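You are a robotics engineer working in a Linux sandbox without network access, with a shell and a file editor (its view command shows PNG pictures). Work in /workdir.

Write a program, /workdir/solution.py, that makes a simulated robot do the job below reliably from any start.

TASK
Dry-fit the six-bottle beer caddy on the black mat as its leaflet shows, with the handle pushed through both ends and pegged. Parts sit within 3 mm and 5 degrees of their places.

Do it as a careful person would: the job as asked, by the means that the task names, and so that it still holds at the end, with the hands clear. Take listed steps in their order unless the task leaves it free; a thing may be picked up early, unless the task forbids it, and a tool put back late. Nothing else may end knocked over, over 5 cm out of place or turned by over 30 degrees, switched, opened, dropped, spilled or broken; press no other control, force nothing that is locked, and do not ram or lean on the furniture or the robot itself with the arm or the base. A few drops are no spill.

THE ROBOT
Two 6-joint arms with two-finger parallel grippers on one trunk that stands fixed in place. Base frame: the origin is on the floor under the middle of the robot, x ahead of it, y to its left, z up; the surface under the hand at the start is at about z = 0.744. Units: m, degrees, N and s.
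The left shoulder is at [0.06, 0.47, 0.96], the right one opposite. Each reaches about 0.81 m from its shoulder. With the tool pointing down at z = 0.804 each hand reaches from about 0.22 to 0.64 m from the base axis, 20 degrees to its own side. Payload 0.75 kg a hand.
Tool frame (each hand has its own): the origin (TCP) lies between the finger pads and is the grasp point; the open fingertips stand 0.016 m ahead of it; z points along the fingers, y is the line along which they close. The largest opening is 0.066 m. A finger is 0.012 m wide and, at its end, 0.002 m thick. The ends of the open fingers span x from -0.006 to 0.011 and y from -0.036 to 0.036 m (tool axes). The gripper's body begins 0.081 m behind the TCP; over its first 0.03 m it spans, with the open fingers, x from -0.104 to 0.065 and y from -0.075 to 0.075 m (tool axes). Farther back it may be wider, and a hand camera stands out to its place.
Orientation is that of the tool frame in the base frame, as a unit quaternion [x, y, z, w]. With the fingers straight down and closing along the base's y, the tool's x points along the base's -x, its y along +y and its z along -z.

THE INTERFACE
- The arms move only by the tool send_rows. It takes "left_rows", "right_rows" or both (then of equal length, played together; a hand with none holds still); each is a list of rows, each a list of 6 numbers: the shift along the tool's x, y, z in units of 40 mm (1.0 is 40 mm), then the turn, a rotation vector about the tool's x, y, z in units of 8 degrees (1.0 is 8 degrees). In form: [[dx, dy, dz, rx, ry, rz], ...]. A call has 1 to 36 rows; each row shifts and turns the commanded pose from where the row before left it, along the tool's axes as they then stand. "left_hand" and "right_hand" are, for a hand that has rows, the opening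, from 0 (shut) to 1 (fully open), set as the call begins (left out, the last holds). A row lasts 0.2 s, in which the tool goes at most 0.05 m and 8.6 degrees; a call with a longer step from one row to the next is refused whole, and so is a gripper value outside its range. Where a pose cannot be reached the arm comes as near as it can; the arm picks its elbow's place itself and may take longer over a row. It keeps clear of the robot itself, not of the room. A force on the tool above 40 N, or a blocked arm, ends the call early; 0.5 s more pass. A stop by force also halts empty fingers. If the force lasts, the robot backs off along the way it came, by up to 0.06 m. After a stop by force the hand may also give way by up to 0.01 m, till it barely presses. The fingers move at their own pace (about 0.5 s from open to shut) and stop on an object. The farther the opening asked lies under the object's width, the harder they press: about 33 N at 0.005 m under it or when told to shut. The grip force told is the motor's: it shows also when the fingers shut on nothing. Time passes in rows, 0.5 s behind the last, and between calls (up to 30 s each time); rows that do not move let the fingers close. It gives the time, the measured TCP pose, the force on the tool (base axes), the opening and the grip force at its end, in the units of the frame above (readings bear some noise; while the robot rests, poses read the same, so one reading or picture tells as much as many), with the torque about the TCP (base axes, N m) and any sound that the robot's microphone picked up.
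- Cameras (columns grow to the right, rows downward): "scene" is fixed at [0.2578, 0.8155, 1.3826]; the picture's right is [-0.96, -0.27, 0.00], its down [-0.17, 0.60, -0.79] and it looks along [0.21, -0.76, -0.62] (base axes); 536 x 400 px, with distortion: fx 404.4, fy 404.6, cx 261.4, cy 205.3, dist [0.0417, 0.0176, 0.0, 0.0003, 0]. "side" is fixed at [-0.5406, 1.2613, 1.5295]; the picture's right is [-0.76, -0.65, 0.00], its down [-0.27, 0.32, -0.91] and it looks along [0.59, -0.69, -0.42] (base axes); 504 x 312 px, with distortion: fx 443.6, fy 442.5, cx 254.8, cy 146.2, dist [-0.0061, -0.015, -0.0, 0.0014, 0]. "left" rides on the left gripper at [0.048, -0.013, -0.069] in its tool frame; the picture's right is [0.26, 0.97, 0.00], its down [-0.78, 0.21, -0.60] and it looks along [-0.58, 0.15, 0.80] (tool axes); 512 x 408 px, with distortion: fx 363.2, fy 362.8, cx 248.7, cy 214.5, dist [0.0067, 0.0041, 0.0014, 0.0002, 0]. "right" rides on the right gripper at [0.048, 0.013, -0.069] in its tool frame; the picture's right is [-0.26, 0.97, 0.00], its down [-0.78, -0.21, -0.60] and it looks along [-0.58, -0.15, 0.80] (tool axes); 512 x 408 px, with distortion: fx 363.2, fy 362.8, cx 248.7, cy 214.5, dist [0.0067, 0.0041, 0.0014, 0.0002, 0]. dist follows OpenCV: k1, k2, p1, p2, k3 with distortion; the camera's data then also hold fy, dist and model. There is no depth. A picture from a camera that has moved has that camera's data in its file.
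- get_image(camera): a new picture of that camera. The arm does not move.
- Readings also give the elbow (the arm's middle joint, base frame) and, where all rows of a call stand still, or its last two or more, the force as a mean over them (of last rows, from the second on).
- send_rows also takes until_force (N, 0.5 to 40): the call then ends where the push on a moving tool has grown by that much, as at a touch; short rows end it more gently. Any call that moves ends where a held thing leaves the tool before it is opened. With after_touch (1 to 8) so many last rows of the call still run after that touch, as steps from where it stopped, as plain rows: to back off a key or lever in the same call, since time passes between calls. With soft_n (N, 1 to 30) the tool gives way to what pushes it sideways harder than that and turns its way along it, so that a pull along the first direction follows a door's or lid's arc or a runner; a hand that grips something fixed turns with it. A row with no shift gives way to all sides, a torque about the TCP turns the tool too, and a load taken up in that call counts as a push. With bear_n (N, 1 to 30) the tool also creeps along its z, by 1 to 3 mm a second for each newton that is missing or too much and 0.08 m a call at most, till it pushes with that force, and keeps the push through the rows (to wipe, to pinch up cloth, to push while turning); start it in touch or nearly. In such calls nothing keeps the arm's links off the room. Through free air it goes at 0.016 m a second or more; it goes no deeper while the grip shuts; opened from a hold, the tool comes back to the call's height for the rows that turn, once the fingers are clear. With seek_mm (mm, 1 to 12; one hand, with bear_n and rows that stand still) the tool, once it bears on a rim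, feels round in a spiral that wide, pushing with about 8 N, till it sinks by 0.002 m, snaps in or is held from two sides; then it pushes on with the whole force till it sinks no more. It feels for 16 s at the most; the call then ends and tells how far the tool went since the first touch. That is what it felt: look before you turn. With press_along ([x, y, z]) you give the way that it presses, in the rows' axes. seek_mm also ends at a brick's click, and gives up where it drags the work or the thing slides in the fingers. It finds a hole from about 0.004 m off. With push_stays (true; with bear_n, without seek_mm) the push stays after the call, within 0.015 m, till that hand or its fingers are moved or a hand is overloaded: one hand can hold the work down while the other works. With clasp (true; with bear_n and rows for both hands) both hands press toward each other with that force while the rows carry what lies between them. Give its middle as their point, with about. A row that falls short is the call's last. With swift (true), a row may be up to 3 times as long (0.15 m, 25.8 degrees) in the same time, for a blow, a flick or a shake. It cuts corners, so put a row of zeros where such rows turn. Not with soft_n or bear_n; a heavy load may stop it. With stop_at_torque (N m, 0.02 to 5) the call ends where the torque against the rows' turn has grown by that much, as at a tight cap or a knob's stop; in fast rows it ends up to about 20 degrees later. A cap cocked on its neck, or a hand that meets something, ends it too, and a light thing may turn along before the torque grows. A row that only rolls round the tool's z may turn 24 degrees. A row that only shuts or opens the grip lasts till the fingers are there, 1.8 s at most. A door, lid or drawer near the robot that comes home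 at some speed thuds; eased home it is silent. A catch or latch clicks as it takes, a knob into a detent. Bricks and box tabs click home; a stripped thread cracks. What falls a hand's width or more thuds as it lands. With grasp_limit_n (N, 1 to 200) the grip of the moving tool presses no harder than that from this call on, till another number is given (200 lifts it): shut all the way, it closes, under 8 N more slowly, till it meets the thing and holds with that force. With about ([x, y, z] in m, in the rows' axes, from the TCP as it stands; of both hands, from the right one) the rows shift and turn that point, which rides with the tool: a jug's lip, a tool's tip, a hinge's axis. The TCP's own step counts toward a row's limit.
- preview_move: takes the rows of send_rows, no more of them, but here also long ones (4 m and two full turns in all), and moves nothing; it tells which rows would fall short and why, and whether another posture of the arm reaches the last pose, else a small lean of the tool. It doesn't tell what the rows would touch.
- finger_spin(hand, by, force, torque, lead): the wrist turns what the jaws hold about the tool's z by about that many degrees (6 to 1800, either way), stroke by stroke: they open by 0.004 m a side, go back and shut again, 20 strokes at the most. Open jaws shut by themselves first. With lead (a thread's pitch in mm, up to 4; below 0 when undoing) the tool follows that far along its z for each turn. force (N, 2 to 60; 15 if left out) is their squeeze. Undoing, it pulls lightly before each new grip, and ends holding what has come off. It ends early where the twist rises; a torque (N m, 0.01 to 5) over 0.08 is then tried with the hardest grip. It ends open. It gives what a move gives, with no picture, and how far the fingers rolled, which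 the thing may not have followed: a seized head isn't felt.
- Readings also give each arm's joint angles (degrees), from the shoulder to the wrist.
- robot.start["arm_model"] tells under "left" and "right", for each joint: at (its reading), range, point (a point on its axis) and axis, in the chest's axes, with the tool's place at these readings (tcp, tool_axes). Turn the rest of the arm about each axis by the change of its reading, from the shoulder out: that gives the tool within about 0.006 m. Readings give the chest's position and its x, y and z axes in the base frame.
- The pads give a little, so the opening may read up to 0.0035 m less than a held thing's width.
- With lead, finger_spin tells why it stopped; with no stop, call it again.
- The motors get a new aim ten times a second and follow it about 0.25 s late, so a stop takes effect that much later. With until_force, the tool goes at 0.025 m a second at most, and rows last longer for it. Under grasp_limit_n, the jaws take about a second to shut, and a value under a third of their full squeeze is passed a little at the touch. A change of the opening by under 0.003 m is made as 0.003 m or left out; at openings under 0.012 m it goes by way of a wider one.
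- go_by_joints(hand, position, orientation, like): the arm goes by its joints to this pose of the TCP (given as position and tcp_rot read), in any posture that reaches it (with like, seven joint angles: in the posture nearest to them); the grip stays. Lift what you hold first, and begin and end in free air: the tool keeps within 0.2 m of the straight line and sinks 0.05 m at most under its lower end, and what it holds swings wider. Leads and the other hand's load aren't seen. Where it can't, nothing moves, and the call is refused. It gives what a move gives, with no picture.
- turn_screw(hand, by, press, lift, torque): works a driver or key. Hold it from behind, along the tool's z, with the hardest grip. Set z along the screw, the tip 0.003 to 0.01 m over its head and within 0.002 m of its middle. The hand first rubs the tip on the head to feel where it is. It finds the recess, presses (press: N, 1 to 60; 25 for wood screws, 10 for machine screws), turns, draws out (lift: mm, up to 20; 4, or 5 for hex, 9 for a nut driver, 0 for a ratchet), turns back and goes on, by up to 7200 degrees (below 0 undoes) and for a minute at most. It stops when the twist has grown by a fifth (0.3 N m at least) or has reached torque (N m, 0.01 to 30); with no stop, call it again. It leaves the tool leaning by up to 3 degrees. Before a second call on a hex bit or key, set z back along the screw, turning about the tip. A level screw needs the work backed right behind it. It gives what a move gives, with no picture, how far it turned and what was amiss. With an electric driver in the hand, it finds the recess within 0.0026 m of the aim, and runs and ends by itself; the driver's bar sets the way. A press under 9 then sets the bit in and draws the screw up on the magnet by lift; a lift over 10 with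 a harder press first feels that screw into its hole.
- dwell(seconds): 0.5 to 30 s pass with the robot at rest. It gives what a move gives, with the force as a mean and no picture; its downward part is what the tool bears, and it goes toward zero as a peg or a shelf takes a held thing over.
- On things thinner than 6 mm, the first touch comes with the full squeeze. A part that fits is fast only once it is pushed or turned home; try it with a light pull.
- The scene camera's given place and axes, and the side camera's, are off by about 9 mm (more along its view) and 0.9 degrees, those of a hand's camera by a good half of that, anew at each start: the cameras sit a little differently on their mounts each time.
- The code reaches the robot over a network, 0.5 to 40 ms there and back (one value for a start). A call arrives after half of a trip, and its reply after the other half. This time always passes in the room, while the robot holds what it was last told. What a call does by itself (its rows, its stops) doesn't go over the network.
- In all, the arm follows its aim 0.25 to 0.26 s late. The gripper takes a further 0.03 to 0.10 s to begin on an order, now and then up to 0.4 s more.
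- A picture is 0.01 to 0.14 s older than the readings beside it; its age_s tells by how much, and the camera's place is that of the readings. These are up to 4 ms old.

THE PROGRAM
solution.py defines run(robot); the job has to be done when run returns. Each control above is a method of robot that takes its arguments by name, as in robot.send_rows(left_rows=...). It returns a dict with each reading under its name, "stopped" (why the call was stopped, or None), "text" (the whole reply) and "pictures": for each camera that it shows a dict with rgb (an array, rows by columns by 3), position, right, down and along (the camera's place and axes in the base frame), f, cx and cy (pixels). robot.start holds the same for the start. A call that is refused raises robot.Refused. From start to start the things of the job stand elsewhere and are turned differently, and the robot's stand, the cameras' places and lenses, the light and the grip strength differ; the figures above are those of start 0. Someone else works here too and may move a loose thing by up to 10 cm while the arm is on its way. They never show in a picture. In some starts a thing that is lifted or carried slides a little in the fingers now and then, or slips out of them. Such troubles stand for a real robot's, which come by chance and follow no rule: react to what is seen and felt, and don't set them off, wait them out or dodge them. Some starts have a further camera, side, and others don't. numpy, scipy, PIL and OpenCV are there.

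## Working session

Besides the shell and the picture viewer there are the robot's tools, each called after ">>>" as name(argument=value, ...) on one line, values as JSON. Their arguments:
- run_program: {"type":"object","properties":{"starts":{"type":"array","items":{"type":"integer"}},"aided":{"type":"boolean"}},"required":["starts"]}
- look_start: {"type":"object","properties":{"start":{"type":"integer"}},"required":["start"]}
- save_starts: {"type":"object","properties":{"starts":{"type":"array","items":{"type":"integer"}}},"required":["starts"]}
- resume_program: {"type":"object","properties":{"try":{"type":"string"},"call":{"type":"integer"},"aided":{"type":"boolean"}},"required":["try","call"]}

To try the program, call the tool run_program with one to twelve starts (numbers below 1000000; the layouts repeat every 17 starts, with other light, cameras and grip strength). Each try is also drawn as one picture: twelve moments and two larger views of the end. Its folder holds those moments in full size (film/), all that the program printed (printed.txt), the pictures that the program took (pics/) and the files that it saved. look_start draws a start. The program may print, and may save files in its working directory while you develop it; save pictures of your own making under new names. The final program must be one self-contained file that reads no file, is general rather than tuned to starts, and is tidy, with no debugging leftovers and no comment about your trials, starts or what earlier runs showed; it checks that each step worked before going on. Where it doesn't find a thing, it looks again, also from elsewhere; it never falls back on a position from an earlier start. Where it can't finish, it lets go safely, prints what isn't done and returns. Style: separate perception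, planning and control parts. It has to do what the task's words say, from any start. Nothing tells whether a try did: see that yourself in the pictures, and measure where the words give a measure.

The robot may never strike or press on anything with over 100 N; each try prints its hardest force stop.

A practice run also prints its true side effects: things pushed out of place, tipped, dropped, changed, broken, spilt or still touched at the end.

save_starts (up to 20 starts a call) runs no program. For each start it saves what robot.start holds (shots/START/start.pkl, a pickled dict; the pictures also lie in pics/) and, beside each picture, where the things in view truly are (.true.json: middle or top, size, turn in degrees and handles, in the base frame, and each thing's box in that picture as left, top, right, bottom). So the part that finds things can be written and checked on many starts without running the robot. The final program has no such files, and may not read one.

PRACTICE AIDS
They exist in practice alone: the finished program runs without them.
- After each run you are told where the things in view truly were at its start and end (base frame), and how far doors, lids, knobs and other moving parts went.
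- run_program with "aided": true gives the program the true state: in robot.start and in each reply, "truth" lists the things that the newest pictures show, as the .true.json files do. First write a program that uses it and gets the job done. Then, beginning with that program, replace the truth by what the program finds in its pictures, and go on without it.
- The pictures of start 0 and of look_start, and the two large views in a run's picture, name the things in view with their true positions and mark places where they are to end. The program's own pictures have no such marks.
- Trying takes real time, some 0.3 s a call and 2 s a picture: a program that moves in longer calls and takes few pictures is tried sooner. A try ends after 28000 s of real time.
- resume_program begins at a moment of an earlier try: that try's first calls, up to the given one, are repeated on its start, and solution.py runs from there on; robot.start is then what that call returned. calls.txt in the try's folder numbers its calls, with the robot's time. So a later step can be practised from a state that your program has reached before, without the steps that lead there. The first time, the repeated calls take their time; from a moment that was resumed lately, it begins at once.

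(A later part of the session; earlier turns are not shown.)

```bash
cd /workdir && cat src/e_track.py src/f_find.py
```

```text
# ---------------------------------------------------------------- perception: matching edges

SURE = 30  # the trust that a body needs


class Evidence:
    """How much edge (pixels) of a body a picture should show, and which share of it is there beyond chance.

    Both are given for all edges, and then for those that tell the body's place along each of its axes."""

    def __init__(self, amount=np.zeros(4), found=np.zeros(4)):
        self.amount, self.found = amount, found
        self.support = found / np.maximum(amount, 1e-6)

    def __add__(self, other):
        return Evidence(self.amount + other.amount, self.found + other.found)

    @property
    def margin(self):
        return self.found - 0.25 * self.amount

    @property
    def against(self):
        return self.margin[0] < -12 or np.any(self.found[1:] - 0.15 * self.amount[1:] < -4)


class Sighting:
    """One picture, set against what the world is believed to be."""

    def __init__(self, world, name, picture):
        self.world, self.belief, self.picture, self.name = world, world.belief, picture, name
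        self.camera = world.cameras[name]
        self.rng = np.random.default_rng(0)
        self.play = {body: self.belief.cov[body.slot, body.slot].copy() for body in world.bodies}
        self.evidence = {}

    def solids(self):
        """What can be seen: (frame, shape, pose) of the bodies and the fingers, and the boxes of the arms."""
        solids = [(body, body.shape, body.pose) for body in self.world.present()]
        screens = []
        for hand in self.world.hands.values():
            solids += [(hand, shape, pose) for shape, pose in hand.fingers()]
            if hand is not self.camera.parent:
                screens.append(hand.boxes())
            else:
                screens += [roots.at(hand.pose @ shift(y=side * hand.opening / 2)) for side, roots in FINGER_ROOTS.items()]
        return solids, Boxes.join(screens)

    def stretches(self, frames, firm=None, spacing=12, margin=3):
        """The visible edges of some frames, with how each error moves their pixels.

        Firm edges are those that the body's own play leaves in place; firm=None takes all."""
        lens, picture, eye = self.camera.lens, self.picture, self.camera.pose
        picture.set_lens(lens.value)
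        solids, screens = self.solids()
        wanted = [k for k, solid in enumerate(solids) if solid[0] in frames]
        seen = Stretches(picture, eye, [solid[1:] for solid in solids], wanted, screens, spacing, margin)
        pull = picture.flow(local(eye, seen.point)) @ eye[:3, :3].T
        pull = np.concatenate([pull, np.cross(seen.point[:, None], pull)], 2)
        flow, own = np.zeros((len(pull), 2, len(self.belief.cov))), self.camera.motion()
        still, axis = np.ones(len(pull), bool), np.ones((len(pull), 4))
        for k in np.unique(seen.owner):
            body, mine = solids[k][0], seen.owner == k
            flow[mine] = pull[mine] @ (body.motion() - own)
            rows = np.einsum("ni,nij->nj", seen.normal[mine], pull[mine]) @ adjoint(body.pose)
            axis[mine, 1:] = unit(rows[:, :3]) ** 2
            if body in self.play and body.root is not body:
                still[mine] = np.sum(rows @ self.play[body] * rows, 1) < 2.0 ** 2
        flow[:, :, lens.slot] = np.dstack([seen.pixel - picture.centre, np.tile(np.eye(2), (len(pull), 1, 1))])
        seen.add(flow=flow, rows=np.einsum("ni,nij->nj", seen.normal, flow), firm=still, axis=axis,
                 edge=seen.edge + 1000 * seen.owner, owner=np.array([frames.index(solids[k][0]) for k in seen.owner], int))
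        if firm is not None:
            seen.keep(still == firm)
        return seen

    def worth(self, seen, trust=1.0):
        """The weight of each stretch: those of one edge share its bias."""
        trust = trust * np.minimum(seen.length / 10, 1) * np.where(seen.crowded(), 0.15, 1)
        _, edge = np.unique(seen.edge, return_inverse=True)
        scale = self.picture.focal[0] / norm(seen.point - self.camera.pose[:3, 3])
        bias = (0.3 if self.name in HANDS else 1.5) ** 2 + (0.2 * MM * scale) ** 2
        return trust / (0.4 ** 2 + bias * np.bincount(edge, trust)[edge] / 2)

    def search(self, frames, firm, start, blur):
        """The correction that lays the edges best on those of the picture; None if there is no need to search."""
        seen = self.stretches(frames, None if firm else firm, spacing=20, margin=-25 if blur > 3 else 0)
        seen.keep(self.rng.permutation(len(seen))[:260])
        leading = seen.firm | (not firm)
        if leading.sum() < 2:
            return None
        used = np.flatnonzero(np.any(seen.flow != 0, (0, 1)))
        values, vectors = np.linalg.eigh(self.belief.cov[np.ix_(used, used)])
        whiten = vectors[:, values > 1e-14] / np.sqrt(values[values > 1e-14])
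        root = self.belief.cov[:, used] @ whiten
        moves, across = seen.flow.reshape(-1, len(root)) @ root, seen.rows[leading] @ root
        squares, modes = np.linalg.eigh(2 * across.T @ across / len(across))
        count = min(np.sum(squares > 1.0), 7)
        if count == 0:
            return None
        sizes, modes = np.sqrt(squares[-count:]), modes.T[-count:]
        now, moves = modes @ whiten.T @ start[used], (modes @ moves.T).astype(np.float32)
        layers = self.picture.edges.layers(seen.normal)
        weights, pixels = (seen.length / np.where(leading, 20, 30)).astype(np.float32), seen.pixel.astype(np.float32)

        def score(steps):
            shifted = pixels + (steps.astype(np.float32) @ moves).reshape(len(steps), -1, 2)
            return self.picture.edges.near(shifted, layers, blur) @ weights - 0.15 * np.sum((steps + now) ** 2, 1)

        width = np.ones(count) * 1.3 if blur > 3 else np.minimum(1.2, 3 / sizes)
        number = int(np.clip(150 * np.prod(np.maximum(width * sizes / blur, 1)), 600, 20000))
        steps = self.rng.normal(size=(number, count)) * width * self.rng.uniform(0.3, 1.2, (number, 1))
        for jitter in (1.2, 0.8, 0.5, 0.3):
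            best = steps[np.argsort(-score(steps))[:50]]
            noise = self.rng.normal(size=(1000, count)) * np.minimum(jitter * blur / sizes, 0.4)
            steps = np.vstack([best, np.repeat(best, 20, 0) + noise])
        return start + root @ (steps[np.argmax(score(steps))] @ modes)

    def solve(self, seen, start, sigma):
        """The correction that fits the stretches to the steps that lie about sigma from them."""
        likely = seen.strength * np.exp(-0.5 * ((seen.offset - seen.moved[:, None]) / sigma) ** 2)
        total = likely.sum(1)
        misses = np.sum(likely * seen.offset, 1) / np.maximum(total, 1e-9)
        seen.add(weight=self.worth(seen, total / (total + 0.08)) / max(sigma, 1) ** 2)
        used, _, gain = self.belief.gain(seen.rows, seen.weight)
        step = gain @ (seen.rows[:, used].T @ (seen.weight * (misses + seen.rows @ start)))
        seen.add(moved=seen.rows @ (step - start))
        return step

    def probe(self, frames, firm=None):
        """The stretches, with the colour steps that lie across them."""
        seen = self.stretches(frames, firm)
        offset, strength = self.picture.steps(seen.pixel, seen.normal, seen.length, 8)
        seen.add(offset=offset, strength=strength, moved=np.zeros(len(seen)))
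        return seen

    @staticmethod
    def weigh(seen, count):
        """The evidence for each of the frames."""
        near = np.abs(seen.offset - seen.moved[:, None])
        hit = np.max(seen.strength * np.exp(-0.5 * (near / 1.0) ** 2), 1, initial=0)
        chance = np.sum(seen.strength * ((near > 2.5) & (near < 8)), 1) * 0.2
        amounts = [seen.axis.T * seen.length * (seen.owner == k) for k in range(count)]
        return [Evidence(amount.sum(1), amount @ (hit - chance)) for amount in amounts]

    def lay(self, frames, firm=None):
        """Fits the frames' edges to the picture, and keeps the result as far as the picture bears it out."""
        saved, step = self.belief.save(), np.zeros(len(self.belief.cov))

        def move_to(new):
            self.belief.restore(saved)
            self.belief.correct(new)
            return new

        searched = False
        for blur in (4, 2.5):
            found = self.search(frames, firm, step, blur)
            if found is not None:
                step, searched = move_to(found), True
        for sigmas in ((2.5, 2, 1.5), (1.5, 1.1, 0.9)):
            seen, start = self.probe(frames, firm), step
            if len(seen) < 2:
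                move_to(0 * step)
                return False
            for sigma in sigmas:
                step = self.solve(seen, start, sigma)
            move_to(step)
        for k, evidence in enumerate(self.weigh(seen, len(frames))):
            doubted = evidence.margin < (np.array([10, 5, 5, 5]) if searched and len(frames) == 1 else -3)
            seen.keep((seen.owner != k) | np.all(seen.axis[:, doubted] < 0.3, 1))
        if len(seen) < 2 or sum(self.weigh(seen, len(frames)), Evidence()).margin[0] < (10 if searched else 0):
            move_to(0 * step)
            return False
        move_to(self.solve(seen, start, 0.8))
        self.belief.cov = self.belief.narrowed(seen.rows, seen.weight)
        return True

    def absorb(self):
        """Takes the picture in. While it matches poorly, other ways to lay the edges are tried."""
        saved, tries = self.belief.save(), []
        for _ in range(3):
            self.belief.restore(saved)
            self.lay_all()
            total = self.total(self.evidence)
            tries.append((total.margin[0], self.belief.save()))
            if total.support[0] > (0.4 if self.name in HANDS else 0.3):
                return
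        self.belief.restore(max(tries, key=lambda each: each[0])[1])
        self.assess()

    def lay_all(self):
        """Lays the edges that stand firmly together, and the loose ones body by body, the plainest first."""
        bodies = self.world.present()
        seen = self.stretches(bodies, spacing=25, margin=-10)
        firm, loose = (np.bincount(seen.owner, seen.length * mask, len(bodies)) for mask in (seen.firm, ~seen.firm))
        groups = [(amount / 2, [body], False) for body, amount in zip(bodies, loose)]
        for root in {body.root: None for body in bodies}:
            family = [k for k, body in enumerate(bodies) if (body.root is root and firm[k] > 0) or body.parent is root]
            groups.append((firm[family].sum(), [bodies[k] for k in family], True))
        for amount, frames, still in sorted(groups, key=lambda group: -group[0]):
            if amount > 10:
                self.lay(frames, still)
        self.assess()

    def assess(self):
        bodies = self.world.present()
        self.evidence = dict(zip(bodies, self.weigh(self.probe(bodies), len(bodies))))
        to_bench, hands = inv(self.world.bench.pose), self.world.hands.values()
        carried = [body.boxes for body in bodies if body.parent in hands]
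        fingers = [shape.boxes.at(pose) for hand in hands for shape, pose in hand.fingers()]
        self.eye = to_bench @ self.camera.pose
        self.screens = Boxes.join([self.solids()[1], *fingers, *carried]).grown(1.5 * MM).at(to_bench)

    def total(self, bodies):
        return sum((self.evidence[body] for body in bodies), Evidence())

    def regain(self, body):
        """Looks near its last place for a body that is not there, and for what is fitted to it."""
        frames = self.world.family(body)
        saved, before, overall = self.belief.save(), self.total(frames), self.total(self.evidence)
        body.disturb(*body.play())
        if self.lay(frames) and (body.place is not None or body.parent is not self.world.bench or self.world.overlap(body) < 4 * MM):
            self.assess()
            after = self.total(frames)
            gain = min(after.margin[0] - max(before.margin[0], 0), self.total(self.evidence).margin[0] - overall.margin[0])
            if after.support[0] > 0.35 and not after.against and gain > 15:
                return True
        self.belief.restore(saved)
        self.assess()
        return False

    def review(self, recent=None):
        """Looks again for the caddy, and for the parts that can shift, if the picture speaks against them."""
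        floor, family = self.world.floor, self.world.family(self.world.floor)
        if self.total(family).margin[0] < 0.08 * self.total(family).amount[0] - 10:
            self.regain(floor)
        free = [part for part in self.evidence if part.kind and (part.place is None or part.kind is PANEL or part is recent)]
        for part in sorted(free, key=lambda each: self.evidence[each].margin[0]):
            if self.evidence[part].against:
                self.regain(part)
        for body, evidence in self.evidence.items():
            body.trust = np.clip(body.trust + evidence.margin[0], -SURE, 3 * SURE)


# ---------------------------------------------------------------- perception: finding what is not where it was

class Marks:
    """Points spread evenly along the edges of a solid."""

    def __init__(self, edges, soft, count):
        lengths = norm(edges[:, 1] - edges[:, 0])
        ends = np.cumsum(lengths)
        at = (np.arange(count) + 0.5) * ends[-1] / count
        row = np.searchsorted(ends, at)
        along = unit(edges[row, 1] - edges[row, 0])
        self.point, self.step = edges[row, 1] - along * (ends[row] - at)[:, None], along * ends[-1] / count
        self.faces, self.soft = edges[row, 2:], soft[row]
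        self.inner = self.point - 2.5 * MM * self.faces.sum(1)

    def shown(self, eyes):
        """For each place of an eye, the marks that are turned toward it."""
        first, second = (eyes @ face.T > np.sum(face * self.point, 1) for face in self.faces.transpose(1, 0, 2))
        return np.where(self.soft, first != second, first | second)


class Clue:
    """What one picture shows besides the things that are known."""

    CELL, FAR = 4, 5.0

    def __init__(self, picture, eye, screens, bodies=(), table=None):
        """screens: boxes in whose outline nothing can be told; table: the pose of the table, if it is known."""
        self.picture, self.eye = picture, eye
        cells = np.dstack(np.meshgrid(*[np.arange(0, n, self.CELL) + self.CELL / 2 for n in picture.size]))
        ends = apply(eye, picture.rays(cells).reshape(-1, 3) * self.FAR)

        def depth(sets):
            shares = np.min([np.ones(len(ends)), *[boxes.entry(eye[:3, 3], ends) for boxes in sets]], 0)
            fine = np.kron(shares.reshape(cells.shape[:2]), np.ones((self.CELL, self.CELL)))
            return fine[:picture.size[1], :picture.size[0]].astype(np.float32) * self.FAR

        solids = [(body.shape, body.pose) for body in bodies] + ([] if table is None else [(TABLE_TOP, table)])
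        screened = depth([screens])
        self.depth = np.minimum(screened, depth([shape.boxes.at(pose) for shape, pose in solids]))
        unknown = ((screened > self.depth) | (screened == self.FAR)).astype(np.uint8)
        if solids:
            known = Stretches(picture, eye, solids, range(len(solids)), screens, margin=-5)
            halves = known.normal[:, ::-1] * [0.5, -0.5] * known.length[:, None]
            cv2.polylines(unknown, np.round(np.stack([known.pixel - halves, known.pixel + halves], 1)).astype(np.int32), False, 0, 3)
        self.edges = Edges(picture.edges.strength * unknown, picture.edges.angle)
        painted = depth([body.boxes.grown(2 * MM) for body in bodies if body.kind and body.kind.red])
        self.red = np.where((painted <= self.depth) & (painted < self.FAR), np.minimum(picture.redness, 0), picture.redness)

    def pixels(self, points):
        """The pixels of points in the camera's axes, their indices, and whether the points are in sight."""
        pixels = self.picture.project(points)
        u, v = np.moveaxis(np.clip(pixels + 0.5, 0, self.picture.size - 1).astype(np.int32), -1, 0)
        clear = (points[..., 2] > 0.03) & (points[..., 2] < self.depth[v, u] * 1.02 + 4 * MM)
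        return pixels, (v, u), clear & self.picture.inside(pixels)

    def score(self, marks, poses, blur, red=None):
        return np.concatenate([self.weigh(marks, some, blur, red)[0] for some in np.array_split(poses, len(poses) // 500 + 1)])

    def weigh(self, marks, poses, blur, red):
        """For each pose of a solid: how much edge (pixels) speaks for it, less what speaks against it, and how much is in sight."""
        to_camera = inv(self.eye) @ poses
        turns, places = to_camera[:, :3, :3].transpose(0, 2, 1), to_camera[:, None, :3, 3]
        shown = marks.shown(inv(to_camera)[:, :3, 3])
        points = (marks.point @ turns + places)[shown]
        pixels, _, clear = self.pixels(points)
        shown[shown], points, pixels = clear, points[clear], pixels[clear]
        steps = (marks.step @ turns)[shown]
        steps = (steps[:, :2] - points[:, :2] * steps[:, 2:] / points[:, 2:]) / points[:, 2:] * self.picture.focal
        values = self.edges.near(pixels, self.edges.layers(steps[:, ::-1] * [1, -1]), blur) - 0.2
        if red is not None:
            colour = self.red[self.pixels((marks.inner @ turns + places)[shown])[1]]
            values += 0.5 * colour if red else -0.5 * np.maximum(colour, 0)
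        return [np.bincount(np.nonzero(shown)[0], weights * norm(steps), len(poses)) for weights in (values, 1)]

    def guesses(self, marks, turns, red, rng):
        """Poses, with these turns up to a heading, that lay some mark on some edge and rest about on what lies behind."""
        weights = self.edges.strength ** 2 * (self.depth < self.FAR)
        if red:
            weights = weights * np.maximum(cv2.dilate(self.red, np.ones((5, 5))), 0.002)
        count = len(turns)
        v, u = np.divmod(np.searchsorted(np.cumsum(weights, dtype=float), rng.random(count) * weights.sum(dtype=float) * 0.9999), weights.shape[1])
        along = np.c_[-np.sin(self.edges.angle[v, u]), np.cos(self.edges.angle[v, u])]
        ray, beside = (self.picture.rays(np.c_[u, v] + step) @ self.eye[:3, :3].T for step in (0.0, along))
        plane, mark = np.cross(ray, beside), rng.integers(len(marks.point), size=count)
        point, step = (np.einsum("nij,nj->ni", turns, column[mark]) for column in (marks.point, marks.step))
        a, b = np.sum(plane[:, :2] * step[:, :2], 1), plane[:, 1] * step[:, 0] - plane[:, 0] * step[:, 1]
        either = np.arccos(np.clip(-plane[:, 2] * step[:, 2] / np.maximum(np.hypot(a, b), 1e-15), -1, 1))
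        swing = rz(np.where(np.hypot(a, b) > 1e-12, np.arctan2(b, a) + either * rng.choice([-1, 1], count), rng.uniform(0, 7, count)))
        rise = point[:, 2] - (turns[:, 2] @ marks.point.T).min(1) + rng.normal(0, 12 * MM, count) * (rng.random(count) < 0.4)
        places = self.eye[:3, 3] + ray * (self.depth[v, u] - rise / np.maximum(-ray[:, 2], 0.2))[:, None]
        return frame(swing @ turns, places - np.einsum("nij,nj->ni", swing, point))


class Finder:
    """Searches pictures for a part, in whatever pose it lies."""

    def __init__(self, world, sightings, refuted=()):
        """refuted: places at which the part has been looked for in vain."""
        self.world, self.rng = world, np.random.default_rng()
        bodies, bench = [body for body in world.present() if not isinstance(body.parent, Hand)], world.bench.pose
        self.ground = Boxes.join([TABLE.at(bench), *[body.boxes for body in bodies]])
        self.clues = [Clue(each.picture, bench @ each.eye, Boxes.join([each.screens, SURROUNDINGS]).at(bench), bodies, bench)
                      for each in sightings]
        self.close = [clue for clue, each in zip(self.clues, sightings) if each.name in HANDS]
        self.refuted = refuted

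    def turns(self, part, count):
        """Turns in which the part may have come to rest: as it was, on one of its sides, or leaning."""
        size = part.shape.high - part.shape.low
        sides = np.array([ry(-90 * DEG), ry(90 * DEG), rx(90 * DEG), rx(-90 * DEG), np.eye(3), rx(np.pi), part.pose[:3, :3]])
        odds = np.r_[np.repeat(1 / size, 2), np.sum(1 / size)]
        leans = self.rng.normal(0, 20 * DEG, (count, 3)) * (self.rng.random((count, 3)) < 0.25)
        return sides[self.rng.choice(7, count, p=odds / odds.sum())] @ Rotation.from_rotvec(leans).as_matrix()

    def score(self, part, marks, poses, blur):
        """What the pictures say for each pose; less if the part would float or stick in something."""
        score = sum(clue.score(marks, poses, blur, part.kind.red) for clue in self.clues)
        for place in self.refuted:
            score[norm(poses[:, :3, 3] - place) < 0.3 * part.shape.radius + 10 * MM] = 0
        rows, boxes = score > 0, part.shape.boxes
        core = [np.argmax(np.prod(boxes.halves, 1))]
        floating = np.maximum(boxes.at(poses[rows]).clearance(self.ground, 30 * MM), 0)
        sunk = Boxes(boxes.poses[core], boxes.halves[core]).at(poses[rows]).clearance(self.ground, 0)
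        score[rows] /= 1 + (floating / (12 * MM)) ** 2 + (sunk / (8 * MM)) ** 2
        return score

    def witnesses(self, part, pose):
        """The places of the hand cameras that have seen a part plainly at a pose."""
        marks = Marks(part.shape.edges, part.shape.soft, 300)
        weighed = [(clue, *np.ravel(clue.weigh(marks, pose[None], 1.5, part.kind.red))) for clue in self.close]
        return [clue.eye[:3, 3] for clue, score, amount in weighed if score > max(0.25 * amount, 400 * part.shape.radius + 25)]

    def best(self, part):
        """The pose for which the pictures speak most, and by how much (pixels of edge)."""
        shape, rng = part.shape, self.rng
        marks, poses = Marks(shape.edges, shape.soft, 130), []
        for clue in self.clues:
            guesses = clue.guesses(marks, self.turns(part, 5000), part.kind.red, rng)
            poses.append(guesses[np.argsort(-clue.score(marks, guesses, 4, part.kind.red))[:150]])
        poses = np.concatenate([*poses, part.pose[None]])
        scores = self.score(part, marks, poses, 4)
        size = shape.high - shape.low
        stride = np.r_[4 * MM + 0.06 * size, 12 * MM / np.sqrt(np.sum(size ** 2) - size ** 2)]
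        for kept, blur, share in ((100, 4, 1), (70, 4, 1), (50, 4, 0.7), (30, 2.5, 0.6), (20, 2.5, 0.5), (12, 2.5, 0.3),
                                  (8, 1.5, 0.3), (6, 1.5, 0.2), (4, 1.5, 0.15), (3, 1.5, 0.1)):
            poses = poses[np.argsort(-scores)[:kept]]
            steps = rng.normal(size=(len(poses), 900 // kept, 6)) * stride * share
            steps *= (rng.random(steps.shape) < 0.45) * (np.arange(steps.shape[1]) > 0)[:, None]
            turns = Rotation.from_rotvec(steps[..., 3:].reshape(-1, 3)).as_matrix().reshape(*steps.shape[:2], 3, 3)
            heirs = poses[:, None] @ frame(turns, steps[..., :3] + shape.middle - turns @ shape.middle)
            scores = self.score(part, marks, heirs.reshape(-1, 4, 4), blur).reshape(len(poses), -1)
            poses, scores = heirs[np.arange(len(poses)), np.argmax(scores, 1)], scores.max(1)
        return poses[np.argmax(scores)], scores.max()


def bench_guesses(world):
    """For each camera, the pose of the bench that fits its picture best."""
    solids = [(shape, np.eye(4)) for shape in (*RACKS, MAT)] + [(kind.shape, pose) for kind, pose, _ in RACKED]
    edges = np.vstack([shape.edges @ pose[:3, :3].T + np.outer([1, 1, 0, 0], pose[:3, 3]) for shape, pose in solids])
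    soft, rng = np.concatenate([shape.soft for shape, _ in solids]), np.random.default_rng(0)
    marks, arms = Marks(edges, soft, 500), Boxes.join([hand.boxes() for hand in world.hands.values()])
    for name, picture in sorted(world.pictures.items(), key=lambda item: item[0] in HANDS):
        clue = Clue(picture, world.cameras[name].pose, arms)
        steps = rng.uniform([0.4, -0.3, -25 * DEG], [0.7, 0.3, 25 * DEG], (12000, 3))
        for blur, jitter in ((5, 12), (4, 6), (2.5, 3), (1.5, 1)):
            poses = frame(rz(steps[:, 2]), np.c_[steps[:, :2], np.full(len(steps), TABLE_HEIGHT)])
            order = np.argsort(-clue.score(marks, poses, blur))[:60]
            steps = np.repeat(steps[order], 20, 0) + rng.normal(size=(1200, 3)) * jitter * [MM, MM, 0.25 * DEG]
        yield poses[order[0]]


def first_sight(start):
    """The world as the first pictures show it, and the sightings of it."""
    tried = []
    for bench in bench_guesses(World(start)):
        world = World(start)
        world.furnish(bench)
        sightings = [Sighting(world, name, world.pictures[name]) for name in sorted(world.pictures, key=HANDS.__contains__)]
        for sighting in sightings:
            if sighting.name in HANDS:
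                sighting.lay([world.hands[sighting.name]])
            sighting.absorb()
        for sighting in sightings:
            sighting.assess()
        support = min(sighting.total(world.present()).support[0] for sighting in sightings if sighting.name in HANDS)
        tried.append((support, world, sightings))
        if support > 0.4:
            break
    return max(tried, key=lambda each: each[0])
```

```bash
cd /workdir && cat src/l_crew.py src/m_work.py
```

```text
# ---------------------------------------------------------------- control: both arms and the cameras

class Crew:
    """Takes pictures and moves the arms, keeping each out of the other's way."""

    RESTS = np.array([20, -22, 108, 0, 80, 20]) * DEG

    def __init__(self, robot, world):
        self.robot, self.world = robot, world
        self.drives = {hand: Drive(robot, world, hand) for hand in world.hands.values()}

    def look(self, name, recent=None):
        sighting = Sighting(self.world, name, Picture(self.robot.get_image(camera=name)["pictures"][name]))
        sighting.absorb()
        if name in HANDS:
            sighting.review(recent)
        return sighting

    def space(self, hand, opening=None, others=None):
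        part = self.world.held(hand)
        return Space(self.world, hand, opening, part and (part, part.value), others=others)

    def sweep(self, hand, tools, opening=None):
        """The room that an arm and its load take in some tool poses."""
        part = self.world.held(hand)
        return ([Space.arm_of(hand, q, opening) for q in hand.linkage.joints(tools)]
                + ([part.shape.boxes.at(tool @ part.value).grown(8 * MM) for tool in tools] if part else []))

    def rest(self, hand):
        if norm(hand.q - self.RESTS) > 0.1:
            space = self.space(hand)
            self.drives[hand].travel(space, space.route(hand.q, self.RESTS))

    def go(self, hand, q, opening=None, further=()):
        """Brings an arm to joint angles. The other, if it is idle, first makes room for that and for further tool poses."""
        other = self.world.other(hand)
        room = self.sweep(hand, np.array([hand.linkage.tool(q), *further]), opening)
        if not self.world.held(other) and Space.arm_of(other).clearance(Boxes.join(room), 0.02) < 0.01:
            self.rest(other)
        space = self.space(hand, opening and max(opening, hand.opening))
        try:
            corners = space.route(hand.q, q, patience=150)
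        except NoWay:
            if not self.world.held(other):
                self.rest(other)
            space = self.space(hand, opening and max(opening, hand.opening))
            corners = space.route(hand.q, q)
        self.drives[hand].travel(space, corners, opening)

    def post(self, watcher, question, others=(), used=()):
        """The posture from which an idle arm answers a question best, clear of further boxes."""
        opening, watcher.opening = watcher.opening, FULL_OPEN
        try:
            space = self.space(watcher, others=[Space.arm_of(self.world.other(watcher)), *others])
            return Lookout(self.world, watcher, used).best(space, question)[0]
        finally:
            watcher.opening = opening

    def stand(self, watcher, q):
        if norm(watcher.q - q) > DEG or watcher.opening < FULL_OPEN - 5 * MM:
            self.go(watcher, q, FULL_OPEN)

    def inspect(self, part, used=()):
        """Looks closely, with an idle hand, at where a part is thought to be."""
        at = part.pose @ frame(place=part.shape.middle)
        for watcher in sorted(self.world.idle(), key=lambda hand: norm(hand.linkage.shoulder - at[:3, 3])):
            with suppress(NoWay):
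                with doubting(self.world, part):
                    q = self.post(watcher, Question(self.world, part, (part.parent, at, spread(1, np.inf))), used=used)
                self.stand(watcher, q)
                return self.look(watcher.name, part)
        raise NoWay(f"the {part.kind.name} cannot be looked at")


class Search:
    """Makes sure that the loose parts are where they are thought to be, and finds those that are not."""

    def __init__(self, crew, sightings=()):
        self.crew, self.world, self.sightings = crew, crew.world, list(sightings)

    def check(self, part):
        used = []
        while not part.lost and part.trust < SURE:
            if len(used) == 2 or part.trust <= -SURE:
                self.world.lose(part)
            else:
                part.trust = max(part.trust, 0)
                self.sightings.append(self.crew.inspect(part, used))
                used.append(self.world.cameras[self.sightings[-1].name].pose[:3, 3])

    def sweep(self, unseen):
        views = [(*Lookout(self.world, hand).widest(self.crew.space(hand, FULL_OPEN), unseen), hand) for hand in self.world.idle()]
        _, q, hand = max(views, key=lambda view: view[0])
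        self.crew.stand(hand, q)
        return self.crew.look(hand.name)

    def seek(self, part):
        """Follows the best guess until two cameras from different sides bear it out."""
        if all(sighting.name in HANDS for sighting in self.sightings):
            self.sightings += [self.crew.look(name) for name in self.world.cameras if name not in HANDS]
        unseen, refuted, used, best = Unseen(self.world, part.pose[:3, 3]), [], [], (0, 0, None)
        for sighting in self.sightings:
            unseen.strike(sighting)
        for _ in range(14):
            finder = Finder(self.world, self.sightings, refuted)
            pose, score = finder.best(part)
            witnesses = finder.witnesses(part, pose)
            best = max(best, (len(witnesses), score, pose), key=lambda guess: guess[:2])
            sights = unit(np.reshape(witnesses, (-1, 3)) - pose[:3, 3])
            if np.min(sights @ sights.T, initial=1) < np.cos(15 * DEG):
                best = (2, score, pose)
                break
            if norm(pose[:3, 3] - part.pose[:3, 3]) > 0.03:
                used = []
            if score > 20 and len(used) < 3:
                part.reset(pose, spread(3, 3))
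                self.sightings.append(self.crew.inspect(part, used + witnesses))
                used.append(self.world.cameras[self.sightings[-1].name].pose[:3, 3])
            else:
                refuted += [pose[:3, 3]] * (score > 20)
                self.sightings.append(self.sweep(unseen))
            unseen.strike(self.sightings[-1])
        if best[0]:
            part.reset(best[2], spread(1.5, 3 if part.kind is PEG else 1))
            part.lost, part.trust = False, SURE
        part.sought = part.lost

    def run(self, parts):
        self.world.searching = True
        try:
            for part in parts:
                self.check(part)
            for part in sorted(parts, key=lambda each: -each.shape.radius):
                if part.lost:
                    self.seek(part)
        finally:
            self.world.searching = False


# ---------------------------------------------------------------- control: taking, handing over and fitting a part

class Handling:
    """Brings one part into one place."""

    SLIDE = spread((0.7, 0.2, 0.7), (0.4, 1.2, 0.4))  # how a part may shift between the pads when it is pushed

    def __init__(self, crew, part, place, fittings):
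        self.crew, self.world, self.part, self.place = crew, crew.world, part, place
        self.planner = Planner(crew.world, part, fittings)

    @property
    def pads(self):
        return self.part.parent.pose @ frame(place=PAD)

    def look(self, hand):
        return self.crew.look(hand.name, self.part)

    def way_off(self, hand, grip, width):
        """A straight way of the fingers off the part, as tool poses in its axes, and how wide they can open on it."""
        pose, others = self.part.pose, [Space.arm_of(self.world.other(hand), margin=0)]
        lines, _ = self.planner.exits(self.planner.space(hand, width, others), (pose @ grip)[None], grip[None], Planner.GRACE)
        tools = np.array([pose @ grip, *lines[0]])
        widths = width + np.array([0, 6, 12, 20]) * MM
        room = np.array([(self.planner.space(hand, each, others).clearance(hand.linkage.joints(tools), 8 * MM).min(),
                          hand.linkage.hand(each + SPARE).at(tools).clearance(self.part.boxes, 3 * MM).min()) for each in widths])
        return inv(pose) @ lines[0], widths[np.all(room >= room[0] - 0.5 * MM, 1)][-1] + SPARE

    def approach(self, hold):
        """Brings the open hand before the part and looks. Gives the way in, or None if the part is not where that led."""
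        part, hand = self.part, hold.hand
        line, opening = self.way_off(hand, hold.grip, hold.width)
        aim = part.pose @ hold.grip
        q = hand.linkage.joints(part.pose @ line[-1])
        wide = self.crew.space(hand, FULL_OPEN, []).clearance(q) > 15 * MM
        self.crew.go(hand, q, FULL_OPEN if wide else opening, np.array([aim, part.pose @ line[1]]))
        part.trust = SURE / 2
        self.look(hand)
        if part.trust < SURE / 2:
            raise Trouble(f"the {part.kind.name} is not where it was")
        space = self.planner.space(hand, hold.width)
        free = space.reach(part.pose @ np.array([hold.grip, *line]), MM)[1] > -2 * Planner.GRACE
        return (line, opening) if free and norm(gap(aim, part.pose @ hold.grip) / spread(20, 15)) < 1 else None

    def take(self, hold):
        """Shuts a hand on the part, wherever that rests or is held. Tells whether the plan still held."""
        part, hand, drive = self.part, hold.hand, self.crew.drives[hold.hand]
        way = self.approach(hold)
        if way is None:
            return False
        line, opening = way
        tools = part.pose @ line
        try:
            drive.glide(tools[-2::-1], 12 * MM, opening)
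            at = part.pose @ hold.grip @ frame(place=PAD)
            if Question(self.world, part, (hand, at, spread(1.0, 1.5))).doubt() > 1:
                self.look(hand)
            drive.glide([part.pose @ hold.grip], 5 * MM)
            drive.settle(part.pose @ hold.grip, at, spread((1.5, 1, 1), 1.5), 2)
            drive.grip(0)
            if not max(hold.width - 4.5 * MM, EMPTY) < hand.opening < hold.width + 2.5 * MM:
                raise Trouble(f"the fingers missed the {part.kind.name}")
        except Trouble:
            part.trust = 0
            drive.grip(opening)
            drive.glide(tools[1:], 12 * MM)
            raise
        part.attach(hand)
        part.disturb(spread((0.5, 4, 0.5), (3, 0.7, 3)), self.pads)
        misses = gap(np.eye(4), inv(self.pads) @ hand.pose @ inv(hold.grip) @ inv(part.pose) @ self.pads)
        part.constrain(hand, self.pads, misses, spread((np.inf, 0.4, np.inf), (1, np.inf, 1)))
        return True

    def pick(self, hold):
        rise = self.planner.lift()[0][:3, 3] - self.part.pose[:3, 3]
        if self.take(hold):
            self.crew.drives[hold.hand].glide([moved(hold.hand.pose, rise)], 10 * MM)
            self.part.disturb(self.SLIDE, self.pads)

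    def carry(self, pose, further=()):
        hand = self.part.parent
        self.crew.go(hand, hand.linkage.joints(pose @ inv(self.part.value)), further=[each @ inv(self.part.value) for each in further])

    def leave(self, hand, width):
        """Opens the fingers and draws them off the part."""
        line, opening = self.way_off(hand, inv(self.part.pose) @ hand.pose, width)
        self.crew.drives[hand].grip(opening)
        self.crew.drives[hand].glide(self.part.pose @ line[:3], 12 * MM)

    def hand_over(self, giver, taker):
        self.carry(taker.pose, [taker.pose])
        if self.take(taker):
            self.leave(giver.hand, giver.width)
            self.part.disturb(self.SLIDE, self.pads)

    def put_down(self):
        hand, pose = self.part.parent, self.planner.resting_place()
        self.carry(moved(pose, 0.06 * EZ))
        self.move([moved(pose, -2 * MM * EZ)], 5 * MM, free=False)
        self.part.attach(self.world.bench)
        self.part.trust = 0
        self.leave(hand, hand.opening)

    def move(self, poses, pace, free=True):
        self.crew.drives[self.part.parent].glide(np.array(poses) @ inv(self.part.value), pace, free=free)

    def question(self, fitting, stage):
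        support, point = fitting.mates[stage.mate]
        at, ignored = fitting.seat(stage.mate) @ frame(place=point), np.full(3, np.inf)
        return Question(self.world, self.part, (support, at, np.r_[stage.tolerance[:3], ignored]),
                        (self.world.floor, at, np.r_[ignored, stage.tolerance[3:]]))

    def watch(self, fitting, stage, used):
        """Brings the idle hand's camera to where it will see the start of a stage best."""
        hand = self.part.parent
        start = fitting.seat(stage.mate) @ stage.path[0] @ inv(self.part.value)
        room = self.crew.sweep(hand, np.array([hand.pose, fitting.seat(stage.mate) @ stage.path[-1] @ inv(self.part.value)]))
        with supposing(self.world, hand, hand.linkage.joints(start)):
            q = self.crew.post(self.world.other(hand), self.question(fitting, stage), room, used)
        self.crew.stand(self.world.other(hand), q)

    def sight(self, fitting, stage):
        """Looks, if need be from several sides, until the part and the caddy are both plainly seen."""
        watcher, used = self.world.other(self.part.parent), []
        for _ in range(4):
            self.watch(fitting, stage, used)
            sighting = self.look(watcher)
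            seen = [sighting.evidence[self.part], sighting.total(self.world.family(self.world.floor))]
            if all(evidence.support[0] > 0.3 for evidence in seen):
                return
            used.append(sighting.camera.pose[:3, 3])
        raise Trouble(f"the {self.part.kind.name} or the caddy is not seen where it should be")

    def line_up(self, fitting, stage):
        """Brings the part to the start of a stage, as exactly as that needs."""
        hand = self.part.parent
        self.sight(fitting, stage)
        if not np.isfinite(self.planner.present_cost([fitting], np.eye(4)[None], 3 * Planner.GRACE)[0]):
            raise Trouble(f"the {self.part.kind.name} has shifted too far in the fingers")
        self.move([fitting.seat(stage.mate) @ stage.path[0]], 8 * MM)
        for eye in (self.world.other(hand), hand):
            if self.question(fitting, stage).doubt() > 1:
                self.look(eye)
        at = self.question(fitting, stage).terms[0][1]
        self.crew.drives[hand].settle(fitting.seat(stage.mate) @ stage.path[0] @ inv(self.part.value), at, stage.tolerance * 1.2)

    def shortfall(self, fitting, stage):
        """Looks how far the part has stayed short of the end of a stage."""
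        self.part.disturb(self.SLIDE, self.pads)
        self.jostle()
        self.look(self.world.other(self.part.parent))
        points = np.array([point for _, point in fitting.mates])
        return np.max((points - local(fitting.seat(stage.mate), apply(self.part.pose @ inv(stage.path[-1]), points))) @ stage.way)

    def stroke(self, fitting, stage):
        """Moves the part along a stage's path, and presses on where the joint guides it. Tells whether it got there."""
        guided, drive = stage.tolerance is None, self.crew.drives[self.part.parent]
        self.move(fitting.seat(stage.mate) @ np.array(stage.path[1:]), 6 * MM if guided else 2 * MM, free=False)
        short = self.shortfall(fitting, stage)
        for _ in range(3 * guided):
            if abs(short) > stage.slack:
                push = fitting.seat(stage.mate)[:3, :3] @ stage.way * np.clip(short, -5 * MM, 5 * MM)
                drive.send([moved(drive.aim, push * share) for share in (0.5, 1, 1)])
                short = self.shortfall(fitting, stage)
        return short < max(stage.slack, 2 * MM)

    def jostle(self):
        """Allows for what a touch may have done to the caddy."""
        self.world.floor.disturb(spread((0.3, 0.3, 0), (0, 0, 0.15)))
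        for part in self.world.fitted():
            if part is not self.world.floor:
                part.disturb(spread(0.1, (0.7 if part.kind is PANEL else 0.3, 0.05, 0.05)))

    def tip_up(self, hand, seat, width):
        """Leads a leaning part upright between the loosened fingers."""
        pads = apply(hand.pose, PAD)
        self.crew.drives[hand].grip(width + 5 * MM)
        self.crew.drives[hand].glide([moved(hand.pose, apply(seat @ inv(self.part.pose), pads) - pads)], 3 * MM)
        self.crew.drives[hand].grip(width + 25 * MM)
        self.part.reset(seat, spread(0.5, (3, 0.3, 0.4)))

    def drag(self, hand, target):
        """Takes the floor by one end and brings that end to where it is in the target pose."""
        floor, drive = self.part, self.crew.drives[hand]
        holds = self.planner.holds(hand, self.planner.options(hand, floor.pose[None]))
        if not holds:
            return
        hold = min(holds.values(), key=lambda each: each.cost)
        end = apply(hold.grip, PAD)
        if norm((apply(floor.pose, end) - apply(target, end))[:2]) < 1.5 * MM:
            return
        if not self.take(hold):
            return
        along = np.sign(end[0]) * (apply(target, end) - apply(floor.pose, end * [-1.05, 1, 1]))
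        turn = about(apply(floor.pose, end), rz(np.arctan2(along[1], along[0]) - heading(floor.pose)))
        height, tool = floor.pose[2, 3], moved(turn @ hand.pose, (apply(target, end) - apply(floor.pose, end)) * [1, 1, 0])
        drive.glide([moved(hand.pose, 5 * MM * EZ), moved(tool, 5 * MM * EZ)], 2 * MM, free=False)
        for _ in range(3):
            miss = (tool[:3, 3] - hand.pose[:3, 3]) * [1, 1, 0]
            if norm(miss) > 0.8 * MM:
                drive.send([moved(drive.aim, miss * share) for share in (0.5, 1, 1)])
        drive.glide([tool], 2 * MM, free=False)
        floor.attach(self.world.bench)
        floor.reset(frame(rz(heading(floor.pose)), (*floor.pose[:2, 3], height)), spread((2, 2, 0.3), (0.1, 0.1, 1)))
        self.leave(hand, hold.width)
        self.crew.stand(hand, self.crew.post(hand, Question(self.world, floor, (self.world.mat, floor.pose, spread(1, 0.3)))))
        self.look(hand)

    def insert(self, fitting):
        for number in range(len(fitting.stages(0))):
            for wiggle in (2, 2.5, 3, 3.5):
                stage = fitting.stages(wiggle)[number]
                if stage.tolerance is not None:
                    self.line_up(fitting, stage)
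                if self.stroke(fitting, stage):
                    break
                self.move([fitting.seat(stage.mate) @ stage.path[0]], 6 * MM, free=False)
                self.jostle()
            else:
                raise Trouble(f"the {self.part.kind.name} does not go in")

    def back_out(self, fitting):
        outline = fitting.outline()
        nearest = np.argmin([norm(gap(pose, self.part.pose) / spread(1, 1)) for pose in outline])
        self.move(outline[max(nearest - 1, 0)::-1], 6 * MM, free=False)
        self.jostle()

    def fit(self, hold):
        part, fitting, hand = self.part, hold.fitting, hold.hand
        part.relabel(inv(hold.twin))
        outline = fitting.outline()
        self.carry(outline[0], outline[1::2])
        try:
            self.insert(fitting)
        except Trouble:
            if not part.lost:
                self.back_out(fitting)
            raise
        part.attach(self.world.floor)
        part.place, part.trust = self.place, 0
        if abs(part.value[2, 1]) > np.sin(5 * DEG):
            self.tip_up(hand, fitting.seat(), hold.width)
        self.leave(hand, hold.width)
        if part.kind is not HANDLE:
            part.reset(fitting.seat(), spread(0.5, (1.5, 0.3, 0.4)))
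        self.jostle()
        self.look(self.world.other(hand))

    def run(self):
        for _ in range(10):
            holds = self.planner.plan()
            if self.part.parent is not holds[0].hand:
                self.pick(holds[0])
            elif len(holds) > 1:
                self.hand_over(*holds)
            else:
                return self.fit(holds[0])
        raise NoWay(f"no good grip was found on the {self.part.kind.name}")
```

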